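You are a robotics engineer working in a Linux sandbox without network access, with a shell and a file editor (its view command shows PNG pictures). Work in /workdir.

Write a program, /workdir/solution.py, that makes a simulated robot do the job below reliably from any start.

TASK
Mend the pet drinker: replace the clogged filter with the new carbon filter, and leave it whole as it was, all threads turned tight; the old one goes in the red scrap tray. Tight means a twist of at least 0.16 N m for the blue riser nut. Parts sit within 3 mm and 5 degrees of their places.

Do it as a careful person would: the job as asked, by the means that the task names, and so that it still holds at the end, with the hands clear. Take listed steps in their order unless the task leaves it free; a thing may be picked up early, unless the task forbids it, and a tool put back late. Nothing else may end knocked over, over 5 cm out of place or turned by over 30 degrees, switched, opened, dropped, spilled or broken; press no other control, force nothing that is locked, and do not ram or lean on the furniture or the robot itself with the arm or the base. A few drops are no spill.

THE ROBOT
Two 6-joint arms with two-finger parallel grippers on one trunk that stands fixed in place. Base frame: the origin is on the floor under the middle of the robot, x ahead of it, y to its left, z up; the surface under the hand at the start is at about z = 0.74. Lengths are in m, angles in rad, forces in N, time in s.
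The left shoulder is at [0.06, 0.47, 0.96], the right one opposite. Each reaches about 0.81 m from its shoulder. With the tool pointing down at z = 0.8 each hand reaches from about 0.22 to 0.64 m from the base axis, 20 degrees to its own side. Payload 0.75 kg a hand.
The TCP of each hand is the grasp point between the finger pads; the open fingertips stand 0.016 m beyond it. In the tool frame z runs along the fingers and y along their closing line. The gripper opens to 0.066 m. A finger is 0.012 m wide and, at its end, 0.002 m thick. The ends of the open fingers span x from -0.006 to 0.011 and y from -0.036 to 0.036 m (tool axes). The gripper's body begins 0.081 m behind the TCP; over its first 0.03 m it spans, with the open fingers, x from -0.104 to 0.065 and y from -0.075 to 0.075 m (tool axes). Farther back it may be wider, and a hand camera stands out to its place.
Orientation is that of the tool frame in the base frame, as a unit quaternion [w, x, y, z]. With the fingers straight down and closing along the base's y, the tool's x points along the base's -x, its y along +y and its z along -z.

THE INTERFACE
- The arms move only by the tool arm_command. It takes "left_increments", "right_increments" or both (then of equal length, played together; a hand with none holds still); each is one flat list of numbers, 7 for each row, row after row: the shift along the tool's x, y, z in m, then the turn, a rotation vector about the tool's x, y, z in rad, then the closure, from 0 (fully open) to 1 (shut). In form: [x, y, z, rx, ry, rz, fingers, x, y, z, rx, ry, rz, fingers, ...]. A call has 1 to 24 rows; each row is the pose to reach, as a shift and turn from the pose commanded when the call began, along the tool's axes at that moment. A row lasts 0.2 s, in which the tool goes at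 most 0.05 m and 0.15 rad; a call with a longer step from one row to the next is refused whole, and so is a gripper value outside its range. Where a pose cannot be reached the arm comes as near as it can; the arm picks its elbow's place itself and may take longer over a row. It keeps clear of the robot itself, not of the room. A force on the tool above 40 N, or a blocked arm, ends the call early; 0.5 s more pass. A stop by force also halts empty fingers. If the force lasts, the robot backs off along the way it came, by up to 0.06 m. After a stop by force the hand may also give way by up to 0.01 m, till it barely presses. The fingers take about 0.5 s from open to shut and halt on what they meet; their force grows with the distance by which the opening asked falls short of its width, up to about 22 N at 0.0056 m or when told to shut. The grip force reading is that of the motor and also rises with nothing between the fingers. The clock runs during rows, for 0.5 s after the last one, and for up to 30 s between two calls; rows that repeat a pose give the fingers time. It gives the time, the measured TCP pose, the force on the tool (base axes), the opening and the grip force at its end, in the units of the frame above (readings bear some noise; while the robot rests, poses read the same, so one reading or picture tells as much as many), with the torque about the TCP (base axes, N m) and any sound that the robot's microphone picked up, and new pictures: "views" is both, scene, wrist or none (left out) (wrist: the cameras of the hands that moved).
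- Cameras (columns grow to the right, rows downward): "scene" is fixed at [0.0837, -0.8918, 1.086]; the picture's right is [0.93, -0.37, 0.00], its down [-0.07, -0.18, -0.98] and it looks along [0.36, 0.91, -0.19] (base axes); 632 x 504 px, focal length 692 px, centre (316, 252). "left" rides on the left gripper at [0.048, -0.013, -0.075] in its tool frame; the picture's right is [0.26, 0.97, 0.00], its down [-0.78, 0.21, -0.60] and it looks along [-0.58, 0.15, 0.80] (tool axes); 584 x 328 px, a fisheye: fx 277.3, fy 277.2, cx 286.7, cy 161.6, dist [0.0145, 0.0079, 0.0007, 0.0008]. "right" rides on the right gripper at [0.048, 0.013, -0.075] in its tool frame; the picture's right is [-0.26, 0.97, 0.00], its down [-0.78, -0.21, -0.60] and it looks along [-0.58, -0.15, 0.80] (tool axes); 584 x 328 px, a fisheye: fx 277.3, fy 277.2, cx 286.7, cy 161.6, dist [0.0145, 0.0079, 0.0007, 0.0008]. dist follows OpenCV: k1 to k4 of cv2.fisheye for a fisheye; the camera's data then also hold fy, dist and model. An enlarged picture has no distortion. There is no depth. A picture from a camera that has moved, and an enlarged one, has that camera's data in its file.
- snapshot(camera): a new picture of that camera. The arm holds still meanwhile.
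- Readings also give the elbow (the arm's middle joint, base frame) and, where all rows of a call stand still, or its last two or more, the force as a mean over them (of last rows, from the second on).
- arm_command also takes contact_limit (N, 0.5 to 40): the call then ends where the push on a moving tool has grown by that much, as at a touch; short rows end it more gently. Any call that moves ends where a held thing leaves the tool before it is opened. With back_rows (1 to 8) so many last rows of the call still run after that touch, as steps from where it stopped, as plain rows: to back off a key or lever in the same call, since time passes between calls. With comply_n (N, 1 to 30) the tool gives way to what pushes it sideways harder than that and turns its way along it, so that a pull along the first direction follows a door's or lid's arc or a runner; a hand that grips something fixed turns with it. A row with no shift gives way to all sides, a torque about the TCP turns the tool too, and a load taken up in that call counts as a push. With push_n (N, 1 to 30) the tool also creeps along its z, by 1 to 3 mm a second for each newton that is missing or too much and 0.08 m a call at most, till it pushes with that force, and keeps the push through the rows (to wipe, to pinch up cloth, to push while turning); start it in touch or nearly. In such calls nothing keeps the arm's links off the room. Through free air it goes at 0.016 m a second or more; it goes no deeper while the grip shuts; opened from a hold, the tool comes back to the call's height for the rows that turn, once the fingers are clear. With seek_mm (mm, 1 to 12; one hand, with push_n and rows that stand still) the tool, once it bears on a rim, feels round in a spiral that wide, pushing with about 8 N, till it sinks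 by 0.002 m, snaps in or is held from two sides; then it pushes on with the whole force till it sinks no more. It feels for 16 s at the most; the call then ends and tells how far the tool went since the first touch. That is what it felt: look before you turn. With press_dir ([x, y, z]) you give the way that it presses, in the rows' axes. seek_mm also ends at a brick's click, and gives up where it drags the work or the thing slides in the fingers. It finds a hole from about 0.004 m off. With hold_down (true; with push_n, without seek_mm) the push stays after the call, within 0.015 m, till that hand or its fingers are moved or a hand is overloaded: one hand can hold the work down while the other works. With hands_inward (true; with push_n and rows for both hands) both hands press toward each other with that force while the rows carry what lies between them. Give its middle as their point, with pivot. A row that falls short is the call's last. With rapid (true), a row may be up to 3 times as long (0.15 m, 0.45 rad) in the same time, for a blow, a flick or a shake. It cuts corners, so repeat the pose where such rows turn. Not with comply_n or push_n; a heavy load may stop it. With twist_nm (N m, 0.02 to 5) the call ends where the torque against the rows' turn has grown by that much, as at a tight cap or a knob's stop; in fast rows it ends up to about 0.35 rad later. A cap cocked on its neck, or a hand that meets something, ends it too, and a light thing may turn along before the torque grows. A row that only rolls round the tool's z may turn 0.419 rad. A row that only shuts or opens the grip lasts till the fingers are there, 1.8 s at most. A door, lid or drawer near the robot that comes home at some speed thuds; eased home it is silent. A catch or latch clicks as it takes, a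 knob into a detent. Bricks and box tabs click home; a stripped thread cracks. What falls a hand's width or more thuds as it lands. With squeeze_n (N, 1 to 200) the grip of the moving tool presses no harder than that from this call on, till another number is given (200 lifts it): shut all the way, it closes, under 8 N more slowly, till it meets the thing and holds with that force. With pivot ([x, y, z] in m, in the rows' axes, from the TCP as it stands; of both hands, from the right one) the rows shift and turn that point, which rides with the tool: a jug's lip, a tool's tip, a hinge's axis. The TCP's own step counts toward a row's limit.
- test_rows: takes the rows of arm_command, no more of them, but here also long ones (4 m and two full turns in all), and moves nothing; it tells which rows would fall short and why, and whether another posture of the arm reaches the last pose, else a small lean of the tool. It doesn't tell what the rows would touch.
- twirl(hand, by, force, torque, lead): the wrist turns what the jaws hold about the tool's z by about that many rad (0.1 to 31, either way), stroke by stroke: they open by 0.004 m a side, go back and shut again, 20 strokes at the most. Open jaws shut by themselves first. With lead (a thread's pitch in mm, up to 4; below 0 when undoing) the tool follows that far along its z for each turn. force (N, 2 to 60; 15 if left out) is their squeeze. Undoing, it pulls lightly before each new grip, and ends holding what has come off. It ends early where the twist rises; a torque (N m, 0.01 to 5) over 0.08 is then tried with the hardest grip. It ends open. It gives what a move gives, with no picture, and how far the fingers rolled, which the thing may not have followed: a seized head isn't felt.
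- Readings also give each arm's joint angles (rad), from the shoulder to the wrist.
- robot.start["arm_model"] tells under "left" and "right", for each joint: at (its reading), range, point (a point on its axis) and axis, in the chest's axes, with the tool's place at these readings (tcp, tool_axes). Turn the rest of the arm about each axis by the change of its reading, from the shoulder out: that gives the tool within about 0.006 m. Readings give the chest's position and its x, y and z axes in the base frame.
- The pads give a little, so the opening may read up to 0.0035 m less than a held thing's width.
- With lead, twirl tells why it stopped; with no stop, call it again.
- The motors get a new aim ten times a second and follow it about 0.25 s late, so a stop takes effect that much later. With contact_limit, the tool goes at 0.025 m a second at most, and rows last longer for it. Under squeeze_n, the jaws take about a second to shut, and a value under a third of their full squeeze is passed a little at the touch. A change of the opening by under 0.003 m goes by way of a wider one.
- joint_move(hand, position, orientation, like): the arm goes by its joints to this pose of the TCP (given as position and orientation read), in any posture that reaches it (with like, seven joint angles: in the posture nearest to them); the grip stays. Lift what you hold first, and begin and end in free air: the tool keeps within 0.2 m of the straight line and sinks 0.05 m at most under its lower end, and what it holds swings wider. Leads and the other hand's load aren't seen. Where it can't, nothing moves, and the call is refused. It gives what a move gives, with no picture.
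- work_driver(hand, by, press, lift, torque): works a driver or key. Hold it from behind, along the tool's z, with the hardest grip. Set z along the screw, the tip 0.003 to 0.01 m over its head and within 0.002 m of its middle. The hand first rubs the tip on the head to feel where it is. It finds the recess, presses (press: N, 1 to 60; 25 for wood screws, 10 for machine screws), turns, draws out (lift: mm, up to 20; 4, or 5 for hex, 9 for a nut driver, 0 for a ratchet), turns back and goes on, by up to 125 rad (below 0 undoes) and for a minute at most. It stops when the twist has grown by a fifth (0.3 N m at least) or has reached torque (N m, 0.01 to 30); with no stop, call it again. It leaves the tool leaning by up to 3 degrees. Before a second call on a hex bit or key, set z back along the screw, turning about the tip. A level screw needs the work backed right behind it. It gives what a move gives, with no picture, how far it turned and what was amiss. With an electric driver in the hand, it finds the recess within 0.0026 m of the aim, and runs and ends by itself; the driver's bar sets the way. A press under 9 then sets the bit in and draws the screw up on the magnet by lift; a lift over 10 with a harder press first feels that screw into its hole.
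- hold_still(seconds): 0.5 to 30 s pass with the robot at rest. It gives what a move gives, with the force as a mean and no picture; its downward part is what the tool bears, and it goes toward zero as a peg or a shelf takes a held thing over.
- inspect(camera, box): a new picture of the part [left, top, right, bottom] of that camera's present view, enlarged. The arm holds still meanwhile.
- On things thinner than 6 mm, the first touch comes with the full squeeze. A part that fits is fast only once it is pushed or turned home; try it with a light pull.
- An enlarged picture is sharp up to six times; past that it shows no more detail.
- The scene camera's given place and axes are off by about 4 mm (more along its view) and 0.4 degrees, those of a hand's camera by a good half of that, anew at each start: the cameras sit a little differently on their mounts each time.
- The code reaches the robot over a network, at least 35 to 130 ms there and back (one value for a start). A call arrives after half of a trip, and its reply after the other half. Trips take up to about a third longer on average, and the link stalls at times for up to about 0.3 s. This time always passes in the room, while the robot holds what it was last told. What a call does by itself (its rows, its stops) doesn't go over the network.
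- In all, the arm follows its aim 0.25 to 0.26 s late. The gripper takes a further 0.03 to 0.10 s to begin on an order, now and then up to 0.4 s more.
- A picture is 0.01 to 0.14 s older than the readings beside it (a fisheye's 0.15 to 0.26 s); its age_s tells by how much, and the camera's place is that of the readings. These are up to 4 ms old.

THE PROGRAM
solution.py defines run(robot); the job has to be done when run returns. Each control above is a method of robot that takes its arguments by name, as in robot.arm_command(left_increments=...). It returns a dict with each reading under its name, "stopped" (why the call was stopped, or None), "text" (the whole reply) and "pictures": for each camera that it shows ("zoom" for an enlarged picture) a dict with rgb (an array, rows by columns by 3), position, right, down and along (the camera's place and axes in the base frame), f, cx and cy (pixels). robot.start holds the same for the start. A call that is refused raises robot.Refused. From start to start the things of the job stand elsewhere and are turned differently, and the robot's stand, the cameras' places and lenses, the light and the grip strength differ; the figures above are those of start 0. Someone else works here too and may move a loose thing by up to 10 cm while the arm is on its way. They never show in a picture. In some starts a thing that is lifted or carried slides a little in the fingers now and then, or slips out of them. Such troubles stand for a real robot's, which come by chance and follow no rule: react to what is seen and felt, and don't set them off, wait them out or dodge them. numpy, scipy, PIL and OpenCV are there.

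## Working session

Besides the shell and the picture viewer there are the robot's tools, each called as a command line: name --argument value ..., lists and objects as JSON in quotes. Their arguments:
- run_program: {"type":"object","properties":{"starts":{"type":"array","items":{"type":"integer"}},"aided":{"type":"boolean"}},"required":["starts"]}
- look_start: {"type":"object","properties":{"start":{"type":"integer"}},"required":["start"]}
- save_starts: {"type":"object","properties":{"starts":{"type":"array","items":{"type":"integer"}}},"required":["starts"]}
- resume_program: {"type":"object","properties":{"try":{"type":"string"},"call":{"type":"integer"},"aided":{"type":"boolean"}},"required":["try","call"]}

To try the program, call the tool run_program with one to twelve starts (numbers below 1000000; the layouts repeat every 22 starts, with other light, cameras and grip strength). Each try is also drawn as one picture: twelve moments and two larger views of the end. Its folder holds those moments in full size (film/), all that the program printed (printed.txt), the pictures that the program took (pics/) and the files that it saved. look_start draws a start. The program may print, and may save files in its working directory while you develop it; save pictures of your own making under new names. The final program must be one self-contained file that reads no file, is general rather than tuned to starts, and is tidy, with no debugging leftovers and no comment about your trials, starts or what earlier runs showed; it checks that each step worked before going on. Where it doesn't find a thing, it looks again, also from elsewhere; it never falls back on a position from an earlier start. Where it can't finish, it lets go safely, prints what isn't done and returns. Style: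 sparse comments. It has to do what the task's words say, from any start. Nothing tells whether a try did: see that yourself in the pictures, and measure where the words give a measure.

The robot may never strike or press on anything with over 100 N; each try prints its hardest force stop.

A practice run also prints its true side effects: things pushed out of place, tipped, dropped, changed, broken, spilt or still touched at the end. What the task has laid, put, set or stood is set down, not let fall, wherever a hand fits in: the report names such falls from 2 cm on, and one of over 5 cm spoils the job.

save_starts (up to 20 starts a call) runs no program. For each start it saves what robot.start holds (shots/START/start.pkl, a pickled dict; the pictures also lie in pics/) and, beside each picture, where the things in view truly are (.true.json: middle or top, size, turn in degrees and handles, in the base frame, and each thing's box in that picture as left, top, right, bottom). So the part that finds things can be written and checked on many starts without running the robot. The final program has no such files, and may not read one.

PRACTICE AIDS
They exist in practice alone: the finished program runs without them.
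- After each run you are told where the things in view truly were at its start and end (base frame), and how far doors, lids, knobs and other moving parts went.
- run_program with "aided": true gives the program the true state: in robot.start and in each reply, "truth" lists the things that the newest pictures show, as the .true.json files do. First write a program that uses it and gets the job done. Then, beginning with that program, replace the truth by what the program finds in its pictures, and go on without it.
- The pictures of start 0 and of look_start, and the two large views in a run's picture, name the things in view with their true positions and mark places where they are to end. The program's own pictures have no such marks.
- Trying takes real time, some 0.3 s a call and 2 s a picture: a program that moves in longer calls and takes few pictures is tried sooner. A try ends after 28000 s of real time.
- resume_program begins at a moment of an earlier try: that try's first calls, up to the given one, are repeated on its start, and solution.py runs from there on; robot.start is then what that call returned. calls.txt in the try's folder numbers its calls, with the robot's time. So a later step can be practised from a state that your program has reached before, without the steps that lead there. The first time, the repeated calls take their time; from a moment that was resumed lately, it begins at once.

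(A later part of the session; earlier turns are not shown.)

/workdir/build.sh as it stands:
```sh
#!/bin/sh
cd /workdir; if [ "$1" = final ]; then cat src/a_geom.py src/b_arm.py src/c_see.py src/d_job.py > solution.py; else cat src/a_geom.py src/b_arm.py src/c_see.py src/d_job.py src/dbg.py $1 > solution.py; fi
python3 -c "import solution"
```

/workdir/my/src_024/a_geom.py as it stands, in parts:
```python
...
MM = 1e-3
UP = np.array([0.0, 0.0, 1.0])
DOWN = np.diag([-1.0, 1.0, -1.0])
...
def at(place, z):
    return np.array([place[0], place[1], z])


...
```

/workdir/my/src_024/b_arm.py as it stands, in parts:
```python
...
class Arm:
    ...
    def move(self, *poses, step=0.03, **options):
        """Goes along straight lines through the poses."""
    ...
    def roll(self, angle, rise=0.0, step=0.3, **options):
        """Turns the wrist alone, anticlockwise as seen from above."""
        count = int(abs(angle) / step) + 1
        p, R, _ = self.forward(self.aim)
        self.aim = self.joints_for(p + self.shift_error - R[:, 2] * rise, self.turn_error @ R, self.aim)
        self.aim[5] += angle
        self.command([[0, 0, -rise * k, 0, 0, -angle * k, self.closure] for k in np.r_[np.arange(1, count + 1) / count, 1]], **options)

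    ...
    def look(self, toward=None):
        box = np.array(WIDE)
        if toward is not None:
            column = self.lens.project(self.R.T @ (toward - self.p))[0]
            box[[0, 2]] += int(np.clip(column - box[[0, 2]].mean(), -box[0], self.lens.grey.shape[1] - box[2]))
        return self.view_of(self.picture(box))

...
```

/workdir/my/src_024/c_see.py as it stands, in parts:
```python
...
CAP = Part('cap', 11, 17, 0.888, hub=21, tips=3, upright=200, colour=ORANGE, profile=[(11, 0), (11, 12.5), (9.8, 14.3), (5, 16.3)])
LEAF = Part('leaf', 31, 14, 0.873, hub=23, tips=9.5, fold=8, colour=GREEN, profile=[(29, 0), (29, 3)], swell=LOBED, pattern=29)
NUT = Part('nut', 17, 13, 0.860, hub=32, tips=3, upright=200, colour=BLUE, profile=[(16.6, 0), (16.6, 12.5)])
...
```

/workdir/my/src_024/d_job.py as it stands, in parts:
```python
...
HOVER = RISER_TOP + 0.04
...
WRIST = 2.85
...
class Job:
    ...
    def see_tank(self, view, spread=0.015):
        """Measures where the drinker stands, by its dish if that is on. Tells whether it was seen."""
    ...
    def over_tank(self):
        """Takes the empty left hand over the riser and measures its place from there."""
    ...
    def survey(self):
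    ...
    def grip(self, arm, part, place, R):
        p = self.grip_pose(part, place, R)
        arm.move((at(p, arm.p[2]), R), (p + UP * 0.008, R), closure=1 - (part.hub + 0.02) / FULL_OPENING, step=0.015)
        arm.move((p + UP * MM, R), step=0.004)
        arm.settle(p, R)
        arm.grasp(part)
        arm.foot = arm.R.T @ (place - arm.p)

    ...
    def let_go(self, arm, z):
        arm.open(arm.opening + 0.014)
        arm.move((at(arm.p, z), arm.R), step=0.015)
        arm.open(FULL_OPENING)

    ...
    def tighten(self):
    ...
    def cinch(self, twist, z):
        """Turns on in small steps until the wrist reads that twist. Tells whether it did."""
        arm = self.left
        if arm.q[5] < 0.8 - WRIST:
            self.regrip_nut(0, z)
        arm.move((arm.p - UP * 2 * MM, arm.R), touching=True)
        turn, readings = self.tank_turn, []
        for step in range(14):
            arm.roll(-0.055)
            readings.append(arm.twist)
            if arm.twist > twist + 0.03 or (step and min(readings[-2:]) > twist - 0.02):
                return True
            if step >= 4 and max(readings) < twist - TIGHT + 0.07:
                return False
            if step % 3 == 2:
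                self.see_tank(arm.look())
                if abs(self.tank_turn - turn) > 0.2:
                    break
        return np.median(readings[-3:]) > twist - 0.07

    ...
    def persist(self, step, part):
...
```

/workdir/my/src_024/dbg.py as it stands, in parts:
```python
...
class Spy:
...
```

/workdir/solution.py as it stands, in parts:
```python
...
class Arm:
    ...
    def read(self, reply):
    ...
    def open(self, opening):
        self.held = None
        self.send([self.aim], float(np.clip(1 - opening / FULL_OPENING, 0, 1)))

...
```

```bash
cd /workdir; for s in 0 9 13 16; do echo == $s; awk '/  cinch/{f=1} /let_go/{if(f)print "--"; f=0} f||/torque grew/' runs/025_start$s/trace.txt | cut -c1-120 | sed 's/\[[0-9. ]*\]//' ; done
```

```text
== 0
100  148    !! stopped in row 10 (left hand): the torque grew by the amount asked; the commanded pose is now the measure
100  148   cinch 0.34 0.861
101  149       . l 2  j7 0.82 op 32.6 F [0.3, -1.2, 10.0] Tz -0.14
102  150       . l 2  j7 0.78 op 32.6 F [-0.3, -0.1, 10.7] Tz 0.24
103  151       . l 2  j7 0.73 op 32.6 F [0.4, -2.4, 9.3] Tz 0.32
104  152       . l 2  j7 0.68 op 32.7 F [-4.0, 2.9, 3.7] Tz 0.34
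105  152     see dish  (array([ 0.1, -0.6, -0.4]), array([ 0., -0.]), 'yaw 2.7 sup 0.92') None 0.1s
106  153       . l 2  j7 0.62 op 32.9 F [-0.5, -1.0, 5.7] Tz 0.33
--
158  216    !! stopped in row 8 (left hand): the torque grew by the amount asked; the commanded pose is now the measured
158  216   cinch 0.33 0.861
159  217       . l 2  j7 1.00 op 32.3 F [-2.7, 2.1, 5.8] Tz -0.03
160  218       . l 2  j7 0.96 op 32.3 F [-3.8, 3.2, 4.8] Tz 0.29
161  219       . l 2  j7 0.92 op 32.0 F [-0.7, -0.1, 6.5] Tz 0.3
162  220       . l 2  j7 0.85 op 32.0 F [1.8, -2.1, 10.3] Tz 0.34
163  220     see dish  (array([ 0.6, -0.6, -0.1]), array([-0.,  0.]), 'yaw 3.8 sup 1.00') None 0.1s
164  221       . l 2  j7 0.80 op 32.0 F [-2.0, 1.3, 3.1] Tz 0.5
--
== 9
 93  142    !! stopped in row 10 (left hand): the torque grew by the amount asked; the commanded pose is now the measure
 93  142   cinch 0.35 0.862
 94  142       . l 2  j7 0.81 op 32.7 F [1.5, -0.7, 7.9] Tz -0.1
 95  144       . l 2  j7 0.79 op 32.7 F [-2.1, 0.5, 5.0] Tz 0.27
 96  144       . l 2  j7 0.73 op 32.7 F [-0.9, -0.4, 5.6] Tz 0.32
 97  146       . l 2  j7 0.68 op 32.7 F [-1.5, -0.1, 5.4] Tz 0.4
--
144  203    !! stopped in row 6 (left hand): the torque grew by the amount asked; the commanded pose is now the measured
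144  203   cinch 0.33 0.862
145  204       . l 2  j7 1.09 op 32.3 F [-2.6, 1.3, 3.9] Tz -0.18
146  205       . l 2  j7 1.06 op 32.3 F [-3.0, 1.2, 2.8] Tz 0.36
147  206       . l 2  j7 1.01 op 32.3 F [1.9, -0.9, 6.1] Tz 0.38
--
== 13
 99  157    !! stopped in row 10 (left hand): the torque grew by the amount asked; the commanded pose is now the measure
 99  157   cinch 0.315 0.861
100  158       . l 2  j7 0.86 op 32.1 F [2.9, -2.8, 10.1] Tz -0.13
101  159       . l 2  j7 0.82 op 32.1 F [-6.3, 4.6, 4.7] Tz 0.17
102  160       . l 2  j7 0.77 op 32.0 F [-4.2, 1.6, 5.0] Tz 0.18
103  161       . l 2  j7 0.72 op 32.0 F [-2.6, 2.0, 5.4] Tz 0.24
104  161     see dish  (array([ 0.8, -0.1,  0.3]), array([-0.1, -0.1]), 'yaw 14.4 sup 0.93') None 0.1
105  162       . l 2  j7 0.66 op 32.0 F [3.3, -2.8, 10.3] Tz 0.31
106  164       . l 2  j7 0.61 op 32.0 F [2.0, -1.9, 8.6] Tz 0.33
--
160  234    !! stopped in row 6 (left hand): the torque grew by the amount asked; the commanded pose is now the measured
160  234   cinch 0.345 0.861
161  235       . l 2  j7 1.10 op 32.7 F [5.8, -3.5, 3.0] Tz -0.06
162  236       . l 2  j7 1.07 op 32.7 F [2.0, -1.0, -1.3] Tz 0.28
163  237       . l 2  j7 1.02 op 32.7 F [-3.6, 1.9, -3.7] Tz 0.31
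164  238       . l 2  j7 0.96 op 32.7 F [4.0, -3.7, 4.0] Tz 0.34
165  238     see dish  (array([-0.5,  0.6, -0.1]), array([-0.1, -0.1]), 'yaw 13.0 sup 1.00') None 0.2
166  239       . l 2  j7 0.90 op 32.7 F [-6.2, 2.9, -4.2] Tz 0.3
167  240       . l 2  j7 0.85 op 32.6 F [0.4, -0.9, 0.7] Tz 0.38
--
== 16
 98  149    !! stopped in row 10 (left hand): the torque grew by the amount asked; the commanded pose is now the measure
 98  149   cinch 0.345 0.861
 99  150       . l 2  j7 0.79 op 32.3 F [-2.2, 2.0, 10.8] Tz -0.12
100  151       . l 2  j7 0.76 op 32.3 F [-1.1, 0.7, 9.0] Tz 0.2
101  152       . l 2  j7 0.69 op 32.2 F [0.1, -0.9, 7.3] Tz 0.27
102  153       . l 2  j7 0.66 op 31.9 F [-0.2, -0.9, 7.2] Tz 0.33
103  153     see dish  (array([ 1.1, -0.1, -0. ]), array([-0.1, -0. ]), 'yaw 13.2 sup 0.93') None 0.2
104  154       . l 2  j7 0.59 op 31.9 F [0.4, -0.6, 8.1] Tz 0.32
105  155       . l 2  j7 0.55 op 32.0 F [-0.6, -0.7, 6.7] Tz 0.44
--
153  213    !! stopped in row 6 (left hand): the torque grew by the amount asked; the commanded pose is now the measured
153  213   cinch 0.36 0.862
154  214       . l 2  j7 1.09 op 32.2 F [-0.6, 1.4, 9.9] Tz -0.05
155  215       . l 2  j7 1.06 op 32.2 F [-1.2, -0.4, 8.9] Tz 0.36
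156  216       . l 2  j7 1.01 op 32.2 F [-1.0, -0.8, 10.6] Tz 0.38
--
```

```bash
cd /workdir; cat > my/x6.py <<'E'
def run(robot):
    robot = Spy(robot); job = Job(robot); arm = job.left
    def undo(tag):
        job.over_tank(); job.grip(arm, NUT, at(job.tank, NUT.seat), DOWN); arm.held = None
        arm.move((arm.p - UP * 3 * MM, arm.R), touching=True)
        t0, q0, out = job.tank_turn, arm.q[5], []
        for k in range(24):
            arm.roll(0.05); out.append('%.0f' % (-arm.twist * 100))
        job.see_tank(arm.look())
        print(tag, ' '.join(out), 'turned %.2f tank %.2f' % (arm.q[5] - q0, job.tank_turn - t0))
        arm.roll(0.7); job.let_go(arm, HOVER); arm.roll(-arm.yaw)
    def more(n):
        job.over_tank(); job.grip(arm, NUT, at(job.tank, NUT.seat), DOWN); arm.held = None
        arm.move((arm.p - UP * 3 * MM, arm.R), touching=True)
        t0, out = job.tank_turn, []; arm.told = ''
        for k in range(n):
            arm.roll(-0.055); out.append('%.0f' % (arm.twist * 100))
            if k % 3 == 2:
                job.see_tank(arm.look()); out.append('(%.2f F%.0f)' % (job.tank_turn - t0, arm.push))
            if 'heard' in arm.told: out.append(arm.told.split('heard')[1][:12]); arm.told = ''
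        print('more', ' '.join(out)); job.let_go(arm, HOVER); arm.roll(-arm.yaw)
    job.survey()
    for part in CAP, LEAF: job.persist(job.remove, part)
    undo('as found')
    for n in 6, 18:
        job.tighten(); more(n); undo('undo')
E
./build.sh my/x6.py
```

```text
(no output)
```

run_program --starts '[0,9,13,16]'

```text
start 0: the program ran to its end; ended at 317 s after 267 calls; force stops 0; side effects: none; picture: runs/026_start0/film.png
truly, at the start (base frame, m): carbon filter middle [0.281, -0.16, 0.76], turned 135.0 degrees; steel hair sieve middle [0.43, 0.052, 0.832], turned -90.0 degrees; white drinking dish middle [0.43, 0.052, 0.851], turned -90.0 degrees; green leaf spout middle [0.43, 0.052, 0.88], turned -90.0 degrees; blue riser nut middle [0.43, 0.052, 0.866], turned -90.0 degrees; orange spout cap middle [0.43, 0.052, 0.896], turned -90.0 degrees; drinker scrap top [0.475, -0.258, 0.753], turned -90.0 degrees; pet drinker tank middle [0.43, 0.052, 0.822], turned -90.0 degrees; grey drinker board middle [0.4, 0.052, 0.744], turned -90.0 degrees; red scrap tray middle [0.475, -0.258, 0.764], turned -90.0 degrees
truly, at the end (base frame, m): carbon filter middle [0.281, -0.16, 0.76], turned 135.0 degrees; steel hair sieve middle [0.441, 0.056, 0.832], turned -97.0 degrees; white drinking dish middle [0.441, 0.056, 0.851], turned -97.0 degrees; green leaf spout middle [0.388, 0.396, 0.756], turned -94.0 degrees; blue riser nut middle [0.441, 0.056, 0.867], turned -33.0 degrees; orange spout cap middle [0.32, 0.384, 0.757], turned -92.0 degrees; drinker scrap top [0.475, -0.258, 0.753], turned -90.0 degrees; pet drinker tank middle [0.441, 0.056, 0.822], turned -97.0 degrees; grey drinker board middle [0.4, 0.052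, 0.744], turned -90.0 degrees; pet drinker leaflet middle [0.69, 0.052, 0.873], turned -90.0 degrees; red scrap tray middle [0.475, -0.258, 0.764], turned -90.0 degrees
as found 12 9 10 6 7 12 9 5 9 9 4 7 8 9 11 5 7 6 4 2 5 7 6 6 turned 1.18 tank 0.01
more 46 52 63 (-0.01 F8) 43 42 43 (-0.03 F8)
undo 44 36 38 20 25 29 31 31 36 30 38 36 29 18 17 18 16 12 10 10 12 3 9 5 turned 1.18 tank 0.08
more 39 44 39 (-0.01 F5) 35 37 31 (-0.02 F7) 30 42 33 (-0.05 F8) 43 38 38 (-0.11 F9) 63 35 10 (-0.17 F4) 13 26 29 (-0.20 F8)
undo 33 25 27 15 13 28 31 47 39 32 21 22 24 18 16 7 8 12 4 7 5 8 5 4 turned 1.19 tank 0.06

start 9: the program ran to its end; ended at 308 s after 254 calls; force stops 0; side effects: none; picture: runs/026_start9/film.png
truly, at the start (base frame, m): carbon filter middle [0.385, -0.04, 0.76], turned 17.0 degrees; steel hair sieve middle [0.53, 0.202, 0.832], turned -90.0 degrees; white drinking dish middle [0.53, 0.202, 0.851], turned -90.0 degrees; green leaf spout middle [0.53, 0.202, 0.88], turned -90.0 degrees; blue riser nut middle [0.53, 0.202, 0.866], turned -90.0 degrees; orange spout cap middle [0.53, 0.202, 0.896], turned -90.0 degrees; clogged filter middle [0.53, 0.202, 0.818], turned -90.0 degrees; drinker scrap top [0.575, -0.108, 0.753], turned -90.0 degrees; pet drinker tank middle [0.53, 0.202, 0.822], turned -90.0 degrees; grey drinker board middle [0.5, 0.202, 0.744], turned -90.0 degrees; red scrap tray middle [0.575, -0.108, 0.764], turned -90.0 degrees
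truly, at the end (base frame, m): carbon filter middle [0.385, -0.04, 0.76], turned 17.0 degrees; steel hair sieve middle [0.534, 0.204, 0.832], turned -96.0 degrees; white drinking dish middle [0.534, 0.204, 0.852], turned -97.0 degrees; green leaf spout middle [0.489, 0.544, 0.756], turned -89.0 degrees; blue riser nut middle [0.534, 0.204, 0.867], turned -25.0 degrees; orange spout cap middle [0.422, 0.532, 0.757], turned -93.0 degrees; clogged filter middle [0.534, 0.204, 0.818], turned -96.0 degrees; drinker scrap top [0.575, -0.108, 0.753], turned -90.0 degrees; pet drinker tank middle [0.534, 0.204, 0.822], turned -96.0 degrees; grey drinker board middle [0.5, 0.202, 0.744], turned -90.0 degrees; pet drinker leaflet middle [0.79, 0.202, 0.873], turned -90.0 degrees; red scrap tray middle [0.575, -0.108, 0.764], turned -90.0 degrees; white baking board middle [0.555, 0.202, 0.556], turned -90.0 degrees
as found 10 11 10 5 9 9 7 9 7 9 7 8 12 4 6 6 8 10 9 8 9 8 12 6 turned 1.19 tank -0.01
more 28 38 47 (-0.02 F6) 55 61 69 (-0.03 F9)
undo 35 32 28 25 26 41 55 42 43 30 25 19 17 11 16 11 12 8 7 8 7 6 4 6 turned 1.20 tank 0.05
more 18 33 50 (-0.01 F10) 53 62 65 (-0.04 F7) 60 63 68 (-0.07 F10) 56 39 59 (-0.11 F10) 43 51 44 (-0.14 F7) 36 36 42 (-0.16 F9)
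undo 27 28 45 62 58 55 39 36 25 22 22 20 14 16 12 8 11 7 10 9 12 12 9 9 turned 1.19 tank 0.05

start 13: the program ran to its end; ended at 350 s after 276 calls; force stops 0; side effects: none; picture: runs/026_start13/film.png
truly, at the start (base frame, m): carbon filter middle [0.384, 0.005, 0.76], turned -95.0 degrees; steel hair sieve middle [0.53, 0.152, 0.832], turned -90.0 degrees; white drinking dish middle [0.53, 0.152, 0.851], turned -90.0 degrees; green leaf spout middle [0.53, 0.152, 0.88], turned -90.0 degrees; orange spout cap middle [0.53, 0.152, 0.896], turned -90.0 degrees; clogged filter middle [0.53, 0.152, 0.818], turned -90.0 degrees; drinker scrap top [0.575, -0.158, 0.753], turned -90.0 degrees; pet drinker tank middle [0.53, 0.152, 0.822], turned -90.0 degrees; grey drinker board middle [0.5, 0.152, 0.744], turned -90.0 degrees; red scrap tray middle [0.575, -0.158, 0.764], turned -90.0 degrees
truly, at the end (base frame, m): carbon filter middle [0.396, -0.047, 0.76], turned -95.0 degrees; steel hair sieve middle [0.538, 0.155, 0.832], turned -101.0 degrees; white drinking dish middle [0.538, 0.155, 0.852], turned -101.0 degrees; green leaf spout middle [0.49, 0.497, 0.756], turned -89.0 degrees; blue riser nut middle [0.539, 0.155, 0.867], turned -53.0 degrees; orange spout cap middle [0.423, 0.485, 0.757], turned -88.0 degrees; clogged filter middle [0.538, 0.155, 0.818], turned -101.0 degrees; drinker scrap top [0.575, -0.158, 0.753], turned -90.0 degrees; pet drinker tank middle [0.539, 0.155, 0.822], turned -101.0 degrees; grey drinker board middle [0.5, 0.152, 0.744], turned -90.0 degrees; pet drinker leaflet middle [0.79, 0.152, 0.873], turned -90.0 degrees; red scrap tray middle [0.575, -0.158, 0.764], turned -90.0 degrees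; white baking board middle [0.555, 0.152, 0.556], turned -90.0 degrees
as found 11 8 5 7 4 10 6 8 10 8 7 8 9 7 4 4 8 3 10 8 7 8 6 12 turned 1.20 tank -0.01
more 37 46 54 (-0.02 F6) 53 56 50 (-0.07 F6)
undo 33 30 27 22 18 27 36 44 41 32 29 24 20 20 13 19 11 6 12 7 11 9 9 11 turned 1.19 tank 0.05
more 11 30 43 (-0.01 F9) 54 62 59 (-0.05 F8) 50 49 47 (-0.08 F7) 47 33 33 (-0.12 F8) 34 37 35 (-0.18 F4) 35 28 31 (-0.21 F3)
undo 6 23 39 44 48 43 38 40 41 27 30 30 35 33 33 27 39 25 24 24 19 19 11 11 turned 1.18 tank 0.12

start 16: the program ran to its end; ended at 316 s after 259 calls; force stops 0; side effects: none; picture: runs/026_start16/film.png
truly, at the start (base frame, m): carbon filter middle [0.324, 0.08, 0.76], turned 104.0 degrees; white drinking dish middle [0.43, 0.202, 0.851], turned -90.0 degrees; green leaf spout middle [0.43, 0.202, 0.88], turned -90.0 degrees; orange spout cap middle [0.43, 0.202, 0.896], turned -90.0 degrees; clogged filter middle [0.43, 0.202, 0.818], turned -90.0 degrees; drinker scrap top [0.475, -0.108, 0.753], turned -90.0 degrees; pet drinker tank middle [0.43, 0.202, 0.822], turned -90.0 degrees; grey drinker board middle [0.4, 0.202, 0.744], turned -90.0 degrees; red scrap tray middle [0.475, -0.108, 0.764], turned -90.0 degrees; pet drinker leaflet middle [0.69, 0.202, 0.873], turned -90.0 degrees
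truly, at the end (base frame, m): carbon filter middle [0.324, 0.08, 0.76], turned 104.0 degrees; white drinking dish middle [0.435, 0.204, 0.852], turned -98.0 degrees; green leaf spout middle [0.39, 0.548, 0.756], turned -90.0 degrees; blue riser nut middle [0.435, 0.204, 0.867], turned -27.0 degrees; orange spout cap middle [0.321, 0.535, 0.757], turned -91.0 degrees; drinker scrap top [0.475, -0.108, 0.753], turned -90.0 degrees; pet drinker tank middle [0.435, 0.204, 0.822], turned -97.0 degrees; grey drinker board middle [0.4, 0.202, 0.744], turned -90.0 degrees; pet drinker leaflet middle [0.69, 0.202, 0.873], turned -90.0 degrees; red scrap tray middle [0.475, -0.108, 0.764], turned -90.0 degrees; white baking board middle [0.455, 0.202, 0.556], turned -90.0 degrees
as found 12 12 13 10 10 5 7 11 8 8 8 7 9 12 10 10 12 14 10 8 8 6 10 11 turned 1.19 tank 0.00
more 45 48 45 (-0.01 F7) 62 73 74 (-0.04 F11)
undo 44 41 41 30 20 38 56 52 51 36 30 25 18 22 18 17 10 11 8 10 8 9 10 5 turned 1.19 tank 0.06
more 33 44 50 (-0.00 F7) 59 56 82 (-0.02 F10) 77 79 69 (-0.07 F11) 62 62 44 (-0.12 F11) 49 39 52 (-0.14 F7) 51 54 45 (-0.19 F7)
undo 20 32 58 71 69 63 51 41 36 28 23 22 17 11 10 12 6 12 7 7 6 9 6 8 turned 1.18 tank 0.07
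```

```bash
cd /workdir; python3 - <<'E'
s=open('src/d_job.py').read()
old="""            if arm.twist > twist + 0.03 or (step and min(readings[-2:]) > twist - 0.02):
                return True
"""
new="""            if arm.twist > twist + 0.03 or (step and min(readings[-2:]) > twist - 0.02):
                arm.roll(-0.18, step=0.045)  # The reading is rough, so this leaves a margin.
                return True
"""
assert old in s
s=s.replace(old,new).replace("if arm.q[5] < 0.8 - WRIST:","if arm.q[5] < 0.9 - WRIST:")
open('src/d_job.py','w').write(s)
E
grep -n "#" src/[a-d]*.py | cut -c1-170; python3 -m pyflakes src/a_geom.py 2>/dev/null | head; ./build.sh final; python3 -m pyflakes solution.py; awk 'length>140' solution.py | wc -l
```

```text
src/b_arm.py:5:# Outline of the fingertips in the left hand's camera, from each finger's inner face, in mm.
src/b_arm.py:232:        if self.q[2] < 0.55:  # A nearly straight arm takes a moment to come to rest.
src/d_job.py:3:# The drinker's board, and the places on it that are tried first, from the drinker's axis.
src/d_job.py:27:    # Room to move
src/d_job.py:95:                if arm.joints_for(p - farther, R, arm.zero)[4] > 0.2:  # A straight wrist spins about.
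src/d_job.py:129:    # Looking
src/d_job.py:267:    # Handling
src/d_job.py:324:    # The nut
src/d_job.py:345:        if z > NUT.seat:  # A nut that has fallen on its thread binds unless it is first turned in a little.
src/d_job.py:402:                arm.roll(-0.18, step=0.045)  # The reading is rough, so this leaves a margin.
src/d_job.py:412:    # The steps of the job
1
python3.13: No module named pyflakes
```

```bash
cd /workdir; ./build.sh; mkdir -p my/src_027; cp src/* my/src_027/
```

```text
(no output)
```

run_program --starts '[1013,1014,1015,1016,1017,1018,1019,1020,1021,1022,1031,1025]'

```text
start 1013: the program ran to its end; ended at 769 s after 408 calls; force stops 0; side effects: none; picture: runs/027_start1013/film.png
truly, at the start (base frame, m): carbon filter middle [0.445, 0.008, 0.76], turned -139.0 degrees; white drinking dish middle [0.43, 0.152, 0.851], turned -90.0 degrees; green leaf spout middle [0.43, 0.152, 0.88], turned -90.0 degrees; orange spout cap middle [0.43, 0.152, 0.896], turned -90.0 degrees; drinker scrap top [0.475, -0.158, 0.753], turned -90.0 degrees; pet drinker tank middle [0.43, 0.152, 0.822], turned -90.0 degrees; red scrap tray middle [0.475, -0.158, 0.764], turned -90.0 degrees; grey drinker board middle [0.4, 0.152, 0.744], turned -90.0 degrees; pet drinker leaflet middle [0.69, 0.152, 0.873], turned -90.0 degrees
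truly, at the end (base frame, m): carbon filter middle [0.431, 0.152, 0.818], turned -146.0 degrees; white drinking dish middle [0.43, 0.152, 0.851], turned -91.0 degrees; green leaf spout middle [0.429, 0.152, 0.88], turned -90.0 degrees; orange spout cap middle [0.43, 0.152, 0.896], turned -90.0 degrees; clogged filter middle [0.476, -0.157, 0.764], turned -120.0 degrees; drinker scrap top [0.475, -0.158, 0.753], turned -90.0 degrees; pet drinker tank middle [0.43, 0.152, 0.822], turned -91.0 degrees; red scrap tray middle [0.475, -0.158, 0.764], turned -90.0 degrees; grey drinker board middle [0.4, 0.152, 0.744], turned -90.0 degrees; pet drinker leaflet middle [0.69, 0.152, 0.873], turned -90.0 degrees
The drinker is mended.

start 1014: the program ran to its end; ended at 712 s after 383 calls; force stops 0; side effects: none; picture: runs/027_start1014/film.png
truly, at the start (base frame, m): carbon filter middle [0.296, -0.009, 0.76], turned 158.0 degrees; steel hair sieve middle [0.43, 0.102, 0.832], turned -90.0 degrees; white drinking dish middle [0.43, 0.102, 0.851], turned -90.0 degrees; green leaf spout middle [0.43, 0.102, 0.88], turned -90.0 degrees; orange spout cap middle [0.43, 0.102, 0.896], turned -90.0 degrees; clogged filter middle [0.43, 0.102, 0.818], turned -90.0 degrees; drinker scrap top [0.475, -0.208, 0.753], turned -90.0 degrees; pet drinker tank middle [0.43, 0.102, 0.822], turned -90.0 degrees; grey drinker board middle [0.4, 0.102, 0.744], turned -90.0 degrees; red scrap tray middle [0.475, -0.208, 0.764], turned -90.0 degrees
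truly, at the end (base frame, m): carbon filter middle [0.43, 0.102, 0.818], turned 144.0 degrees; steel hair sieve middle [0.43, 0.102, 0.832], turned -93.0 degrees; white drinking dish middle [0.431, 0.102, 0.851], turned -93.0 degrees; green leaf spout middle [0.43, 0.102, 0.88], turned -94.0 degrees; orange spout cap middle [0.43, 0.102, 0.896], turned -102.0 degrees; clogged filter middle [0.475, -0.208, 0.764], turned -109.0 degrees; drinker scrap top [0.475, -0.208, 0.753], turned -90.0 degrees; red scrap tray middle [0.475, -0.208, 0.764], turned -90.0 degrees; pet drinker tank middle [0.43, 0.102, 0.822], turned -91.0 degrees; grey drinker board middle [0.4, 0.102, 0.744], turned -90.0 degrees
The drinker is mended.

start 1015: the program ran to its end; ended at 752 s after 400 calls; force stops 0; side effects: none; picture: runs/027_start1015/film.png
truly, at the start (base frame, m): carbon filter middle [0.311, 0.045, 0.76], turned 132.0 degrees; steel hair sieve middle [0.48, 0.202, 0.832], turned -90.0 degrees; white drinking dish middle [0.48, 0.202, 0.851], turned -90.0 degrees; green leaf spout middle [0.48, 0.202, 0.88], turned -90.0 degrees; blue riser nut middle [0.48, 0.202, 0.866], turned -90.0 degrees; orange spout cap middle [0.48, 0.202, 0.896], turned -90.0 degrees; clogged filter middle [0.48, 0.202, 0.818], turned -90.0 degrees; drinker scrap top [0.525, -0.108, 0.753], turned -90.0 degrees; pet drinker tank middle [0.48, 0.202, 0.822], turned -90.0 degrees; grey drinker board middle [0.45, 0.202, 0.744], turned -90.0 degrees; pet drinker leaflet middle [0.74, 0.202, 0.873], turned -90.0 degrees; red scrap tray middle [0.525, -0.108, 0.764], turned -90.0 degrees
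truly, at the end (base frame, m): carbon filter middle [0.483, 0.21, 0.818], turned 141.0 degrees; steel hair sieve middle [0.483, 0.21, 0.832], turned -94.0 degrees; white drinking dish middle [0.483, 0.209, 0.851], turned -97.0 degrees; green leaf spout middle [0.483, 0.21, 0.88], turned -99.0 degrees; blue riser nut middle [0.483, 0.21, 0.866], turned -10.0 degrees; orange spout cap middle [0.483, 0.21, 0.896], turned -94.0 degrees; clogged filter middle [0.529, -0.107, 0.764], turned -97.0 degrees; drinker scrap top [0.525, -0.108, 0.753], turned -90.0 degrees; pet drinker tank middle [0.483, 0.21, 0.822], turned -93.0 degrees; grey drinker board middle [0.45, 0.202, 0.744], turned -90.0 degrees; red scrap tray middle [0.525, -0.108, 0.764], turned -90.0 degrees; pet drinker leaflet middle [0.74, 0.202, 0.873], turned -90.0 degrees
the clogged filter slipped out of the fingers: trying again
The drinker is mended.

start 1016: the program ran to its end; ended at 784 s after 423 calls; force stops 0; side effects: none; picture: runs/027_start1016/film.png
truly, at the start (base frame, m): carbon filter middle [0.254, -0.113, 0.76], turned 135.0 degrees; steel hair sieve middle [0.43, 0.052, 0.832], turned -90.0 degrees; white drinking dish middle [0.43, 0.052, 0.851], turned -90.0 degrees; green leaf spout middle [0.43, 0.052, 0.88], turned -90.0 degrees; blue riser nut middle [0.43, 0.052, 0.866], turned -90.0 degrees; orange spout cap middle [0.43, 0.052, 0.896], turned -90.0 degrees; clogged filter middle [0.43, 0.052, 0.818], turned -90.0 degrees; drinker scrap top [0.475, -0.258, 0.753], turned -90.0 degrees; red scrap tray middle [0.475, -0.258, 0.764], turned -90.0 degrees; pet drinker tank middle [0.43, 0.052, 0.822], turned -90.0 degrees; grey drinker board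 middle [0.4, 0.052, 0.744], turned -90.0 degrees; pet drinker leaflet middle [0.69, 0.052, 0.873], turned -90.0 degrees
truly, at the end (base frame, m): carbon filter middle [0.431, 0.06, 0.818], turned 150.0 degrees; steel hair sieve middle [0.431, 0.06, 0.832], turned -87.0 degrees; white drinking dish middle [0.431, 0.06, 0.851], turned -86.0 degrees; green leaf spout middle [0.43, 0.06, 0.88], turned -87.0 degrees; blue riser nut middle [0.43, 0.06, 0.866], turned 21.0 degrees; orange spout cap middle [0.43, 0.06, 0.896], turned -90.0 degrees; clogged filter middle [0.48, -0.266, 0.764], turned -134.0 degrees; drinker scrap top [0.475, -0.258, 0.753], turned -90.0 degrees; red scrap tray middle [0.475, -0.258, 0.764], turned -90.0 degrees; pet drinker tank middle [0.43, 0.06, 0.822], turned -84.0 degrees
The drinker is mended.

start 1017: the program ran to its end; ended at 790 s after 411 calls; force stops 0; side effects: none; picture: runs/027_start1017/film.png
truly, at the start (base frame, m): carbon filter middle [0.32, -0.105, 0.76], turned -101.0 degrees; steel hair sieve middle [0.48, 0.152, 0.832], turned -90.0 degrees; white drinking dish middle [0.48, 0.152, 0.851], turned -90.0 degrees; green leaf spout middle [0.48, 0.152, 0.88], turned -90.0 degrees; blue riser nut middle [0.48, 0.152, 0.866], turned -90.0 degrees; orange spout cap middle [0.48, 0.152, 0.896], turned -90.0 degrees; drinker scrap top [0.525, -0.158, 0.753], turned -90.0 degrees; pet drinker tank middle [0.48, 0.152, 0.822], turned -90.0 degrees; red scrap tray middle [0.525, -0.158, 0.764], turned -90.0 degrees; grey drinker board middle [0.45, 0.152, 0.744], turned -90.0 degrees
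truly, at the end (base frame, m): carbon filter middle [0.477, 0.151, 0.818], turned -98.0 degrees; white drinking dish middle [0.478, 0.151, 0.851], turned -94.0 degrees; green leaf spout middle [0.478, 0.151, 0.88], turned -93.0 degrees; orange spout cap middle [0.477, 0.151, 0.896], turned -90.0 degrees; clogged filter middle [0.526, -0.154, 0.764], turned -120.0 degrees; drinker scrap top [0.525, -0.158, 0.753], turned -90.0 degrees; pet drinker tank middle [0.477, 0.151, 0.822], turned -93.0 degrees; red scrap tray middle [0.525, -0.158, 0.764], turned -90.0 degrees; grey drinker board middle [0.45, 0.152, 0.744], turned -90.0 degrees
The drinker is mended.

start 1018: the program ran to its end; ended at 724 s after 391 calls; force stops 0; side effects: none; picture: runs/027_start1018/film.png
truly, at the start (base frame, m): carbon filter middle [0.275, -0.083, 0.76], turned -14.0 degrees; steel hair sieve middle [0.43, 0.152, 0.832], turned -90.0 degrees; white drinking dish middle [0.43, 0.152, 0.851], turned -90.0 degrees; green leaf spout middle [0.43, 0.152, 0.88], turned -90.0 degrees; orange spout cap middle [0.43, 0.152, 0.896], turned -90.0 degrees; clogged filter middle [0.43, 0.152, 0.818], turned -90.0 degrees; drinker scrap top [0.475, -0.158, 0.753], turned -90.0 degrees; pet drinker tank middle [0.43, 0.152, 0.822], turned -90.0 degrees; grey drinker board middle [0.4, 0.152, 0.744], turned -90.0 degrees; red scrap tray middle [0.475, -0.158, 0.764], turned -90.0 degrees; pet drinker leaflet middle [0.69, 0.152, 0.873], turned -90.0 degrees
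truly, at the end (base frame, m): carbon filter middle [0.426, 0.153, 0.818], turned 23.0 degrees; white drinking dish middle [0.426, 0.153, 0.851], turned -88.0 degrees; green leaf spout middle [0.425, 0.154, 0.88], turned -90.0 degrees; orange spout cap middle [0.425, 0.153, 0.896], turned -91.0 degrees; clogged filter middle [0.476, -0.155, 0.764], turned -86.0 degrees; drinker scrap top [0.475, -0.158, 0.753], turned -90.0 degrees; pet drinker tank middle [0.425, 0.153, 0.822], turned -87.0 degrees; red scrap tray middle [0.475, -0.158, 0.764], turned -90.0 degrees; grey drinker board middle [0.4, 0.152, 0.744], turned -90.0 degrees; pet drinker leaflet middle [0.69, 0.152, 0.873], turned -90.0 degrees
The drinker is mended.

start 1019: the program ran to its end; ended at 752 s after 415 calls; force stops 0; side effects: none; picture: runs/027_start1019/film.png
truly, at the start (base frame, m): carbon filter middle [0.317, -0.092, 0.76], turned 91.0 degrees; steel hair sieve middle [0.43, 0.052, 0.832], turned -90.0 degrees; white drinking dish middle [0.43, 0.052, 0.851], turned -90.0 degrees; green leaf spout middle [0.43, 0.052, 0.88], turned -90.0 degrees; blue riser nut middle [0.43, 0.052, 0.866], turned -90.0 degrees; orange spout cap middle [0.43, 0.052, 0.896], turned -90.0 degrees; drinker scrap top [0.475, -0.258, 0.753], turned -90.0 degrees; pet drinker tank middle [0.43, 0.052, 0.822], turned -90.0 degrees; red scrap tray middle [0.475, -0.258, 0.764], turned -90.0 degrees; grey drinker board middle [0.4, 0.052, 0.744], turned -90.0 degrees; pet drinker leaflet middle [0.69, 0.052, 0.873], turned -90.0 degrees
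truly, at the end (base frame, m): carbon filter middle [0.43, 0.053, 0.818], turned 93.0 degrees; steel hair sieve middle [0.43, 0.053, 0.832], turned -90.0 degrees; white drinking dish middle [0.43, 0.054, 0.851], turned -89.0 degrees; green leaf spout middle [0.43, 0.054, 0.88], turned -91.0 degrees; blue riser nut middle [0.429, 0.053, 0.866], turned -7.0 degrees; orange spout cap middle [0.429, 0.053, 0.896], turned -75.0 degrees; clogged filter middle [0.476, -0.256, 0.764], turned -107.0 degrees; drinker scrap top [0.475, -0.258, 0.753], turned -90.0 degrees; red scrap tray middle [0.475, -0.258, 0.764], turned -90.0 degrees; pet drinker tank middle [0.429, 0.053, 0.822], turned -91.0 degrees
The drinker is mended.

start 1020: the program ran to its end; ended at 805 s after 427 calls; force stops 0; side effects: none; picture: runs/027_start1020/film.png
truly, at the start (base frame, m): carbon filter middle [0.388, -0.009, 0.76], turned 175.0 degrees; steel hair sieve middle [0.48, 0.152, 0.832], turned -90.0 degrees; white drinking dish middle [0.48, 0.152, 0.851], turned -90.0 degrees; green leaf spout middle [0.48, 0.152, 0.88], turned -90.0 degrees; orange spout cap middle [0.48, 0.152, 0.896], turned -90.0 degrees; clogged filter middle [0.48, 0.152, 0.818], turned -90.0 degrees; drinker scrap top [0.525, -0.158, 0.753], turned -90.0 degrees; pet drinker tank middle [0.48, 0.152, 0.822], turned -90.0 degrees; red scrap tray middle [0.525, -0.158, 0.764], turned -90.0 degrees; grey drinker board middle [0.45, 0.152, 0.744], turned -90.0 degrees
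truly, at the end (base frame, m): carbon filter middle [0.478, 0.153, 0.818], turned 145.0 degrees; white drinking dish middle [0.478, 0.153, 0.851], turned -92.0 degrees; green leaf spout middle [0.477, 0.153, 0.88], turned -92.0 degrees; orange spout cap middle [0.477, 0.153, 0.896], turned -75.0 degrees; clogged filter middle [0.527, -0.158, 0.764], turned -119.0 degrees; drinker scrap top [0.525, -0.158, 0.753], turned -90.0 degrees; pet drinker tank middle [0.477, 0.153, 0.822], turned -89.0 degrees; grey drinker board middle [0.45, 0.152, 0.744], turned -90.0 degrees; red scrap tray middle [0.525, -0.158, 0.764], turned -90.0 degrees
the leaf slipped out of the fingers: trying again
the fingers did not close on the leaf: trying again
The drinker is mended.

start 1021: the program ran to its end; ended at 740 s after 415 calls; force stops 0; side effects: none; picture: runs/027_start1021/film.png
truly, at the start (base frame, m): carbon filter middle [0.385, -0.04, 0.76], turned 17.0 degrees; steel hair sieve middle [0.53, 0.202, 0.832], turned -90.0 degrees; white drinking dish middle [0.53, 0.202, 0.851], turned -90.0 degrees; green leaf spout middle [0.53, 0.202, 0.88], turned -90.0 degrees; blue riser nut middle [0.53, 0.202, 0.866], turned -90.0 degrees; orange spout cap middle [0.53, 0.202, 0.896], turned -90.0 degrees; drinker scrap top [0.575, -0.108, 0.753], turned -90.0 degrees; pet drinker tank middle [0.53, 0.202, 0.822], turned -90.0 degrees; grey drinker board middle [0.5, 0.202, 0.744], turned -90.0 degrees; red scrap tray middle [0.575, -0.108, 0.764], turned -90.0 degrees
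truly, at the end (base frame, m): carbon filter middle [0.53, 0.203, 0.818], turned 24.0 degrees; steel hair sieve middle [0.53, 0.203, 0.832], turned -92.0 degrees; white drinking dish middle [0.53, 0.203, 0.851], turned -92.0 degrees; green leaf spout middle [0.529, 0.203, 0.88], turned -88.0 degrees; blue riser nut middle [0.529, 0.203, 0.866], turned -5.0 degrees; orange spout cap middle [0.529, 0.203, 0.896], turned -90.0 degrees; clogged filter middle [0.575, -0.103, 0.764], turned -115.0 degrees; drinker scrap top [0.575, -0.108, 0.753], turned -90.0 degrees; pet drinker tank middle [0.529, 0.203, 0.822], turned -90.0 degrees; grey drinker board middle [0.5, 0.202, 0.744], turned -90.0 degrees; red scrap tray middle [0.575, -0.108, 0.764], turned -90.0 degrees
the clogged filter has to be reached in another way: trying again
The drinker is mended.

start 1022: the program ran to its end; ended at 762 s after 410 calls; force stops 0; side effects: none; picture: runs/027_start1022/film.png
truly, at the start (base frame, m): carbon filter middle [0.342, -0.12, 0.76], turned 16.0 degrees; steel hair sieve middle [0.48, 0.102, 0.832], turned -90.0 degrees; white drinking dish middle [0.48, 0.102, 0.851], turned -90.0 degrees; green leaf spout middle [0.48, 0.102, 0.88], turned -90.0 degrees; blue riser nut middle [0.48, 0.102, 0.866], turned -90.0 degrees; orange spout cap middle [0.48, 0.102, 0.896], turned -90.0 degrees; clogged filter middle [0.48, 0.102, 0.818], turned -90.0 degrees; drinker scrap top [0.525, -0.208, 0.753], turned -90.0 degrees; red scrap tray middle [0.525, -0.208, 0.764], turned -90.0 degrees; pet drinker tank middle [0.48, 0.102, 0.822], turned -90.0 degrees; grey drinker board middle [0.45, 0.102, 0.744], turned -90.0 degrees
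truly, at the end (base frame, m): carbon filter middle [0.48, 0.102, 0.818], turned 35.0 degrees; steel hair sieve middle [0.48, 0.102, 0.832], turned -89.0 degrees; white drinking dish middle [0.48, 0.103, 0.851], turned -90.0 degrees; green leaf spout middle [0.48, 0.102, 0.88], turned -89.0 degrees; blue riser nut middle [0.479, 0.102, 0.866], turned 18.0 degrees; orange spout cap middle [0.479, 0.102, 0.896], turned -90.0 degrees; clogged filter middle [0.523, -0.206, 0.764], turned -90.0 degrees; drinker scrap top [0.525, -0.208, 0.753], turned -90.0 degrees; red scrap tray middle [0.525, -0.208, 0.764], turned -90.0 degrees; pet drinker tank middle [0.479, 0.102, 0.822], turned -90.0 degrees; grey drinker board middle [0.45, 0.102, 0.744], turned -90.0 degrees
The drinker is mended.

start 1031: the program ran to its end; ended at 829 s after 445 calls; force stops 0; side effects: none; picture: runs/027_start1031/film.png
truly, at the start (base frame, m): carbon filter middle [0.366, 0.062, 0.76], turned 112.0 degrees; white drinking dish middle [0.53, 0.152, 0.851], turned -90.0 degrees; green leaf spout middle [0.53, 0.152, 0.88], turned -90.0 degrees; orange spout cap middle [0.53, 0.152, 0.896], turned -90.0 degrees; drinker scrap top [0.575, -0.158, 0.753], turned -90.0 degrees; red scrap tray middle [0.575, -0.158, 0.764], turned -90.0 degrees; pet drinker tank middle [0.53, 0.152, 0.822], turned -90.0 degrees; grey drinker board middle [0.5, 0.152, 0.744], turned -90.0 degrees
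truly, at the end (base frame, m): carbon filter middle [0.517, 0.148, 0.818], turned 81.0 degrees; white drinking dish middle [0.517, 0.147, 0.851], turned -100.0 degrees; green leaf spout middle [0.516, 0.147, 0.88], turned -98.0 degrees; orange spout cap middle [0.516, 0.147, 0.896], turned -90.0 degrees; clogged filter middle [0.578, -0.157, 0.764], turned -111.0 degrees; drinker scrap top [0.575, -0.158, 0.753], turned -90.0 degrees; pet drinker tank middle [0.516, 0.147, 0.822], turned -98.0 degrees; grey drinker board middle [0.5, 0.152, 0.744], turned -90.0 degrees; red scrap tray middle [0.575, -0.158, 0.764], turned -90.0 degrees
The drinker is mended.

start 1025: the program ran to its end; ended at 913 s after 490 calls; force stops 0; side effects: none; picture: runs/027_start1025/film.png
truly, at the start (base frame, m): carbon filter middle [0.384, 0.005, 0.76], turned -95.0 degrees; steel hair sieve middle [0.53, 0.152, 0.832], turned -90.0 degrees; white drinking dish middle [0.53, 0.152, 0.851], turned -90.0 degrees; green leaf spout middle [0.53, 0.152, 0.88], turned -90.0 degrees; orange spout cap middle [0.53, 0.152, 0.896], turned -90.0 degrees; clogged filter middle [0.53, 0.152, 0.818], turned -90.0 degrees; drinker scrap top [0.575, -0.158, 0.753], turned -90.0 degrees; pet drinker tank middle [0.53, 0.152, 0.822], turned -90.0 degrees; grey drinker board middle [0.5, 0.152, 0.744], turned -90.0 degrees; pet drinker leaflet middle [0.79, 0.152, 0.873], turned -90.0 degrees; red scrap tray middle [0.575, -0.158, 0.764], turned -90.0 degrees
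truly, at the end (base frame, m): carbon filter middle [0.525, 0.153, 0.818], turned -93.0 degrees; steel hair sieve middle [0.525, 0.153, 0.832], turned -91.0 degrees; white drinking dish middle [0.525, 0.153, 0.851], turned -90.0 degrees; green leaf spout middle [0.524, 0.153, 0.88], turned -94.0 degrees; orange spout cap middle [0.525, 0.153, 0.896], turned -91.0 degrees; clogged filter middle [0.578, -0.155, 0.764], turned -116.0 degrees; drinker scrap top [0.575, -0.158, 0.753], turned -90.0 degrees; pet drinker tank middle [0.525, 0.153, 0.822], turned -91.0 degrees; grey drinker board middle [0.5, 0.152, 0.744], turned -90.0 degrees; red scrap tray middle [0.575, -0.158, 0.764], turned -90.0 degrees
the dish slipped out of the fingers: trying again
the dish slipped out of the fingers: trying again
The drinker is mended.
```

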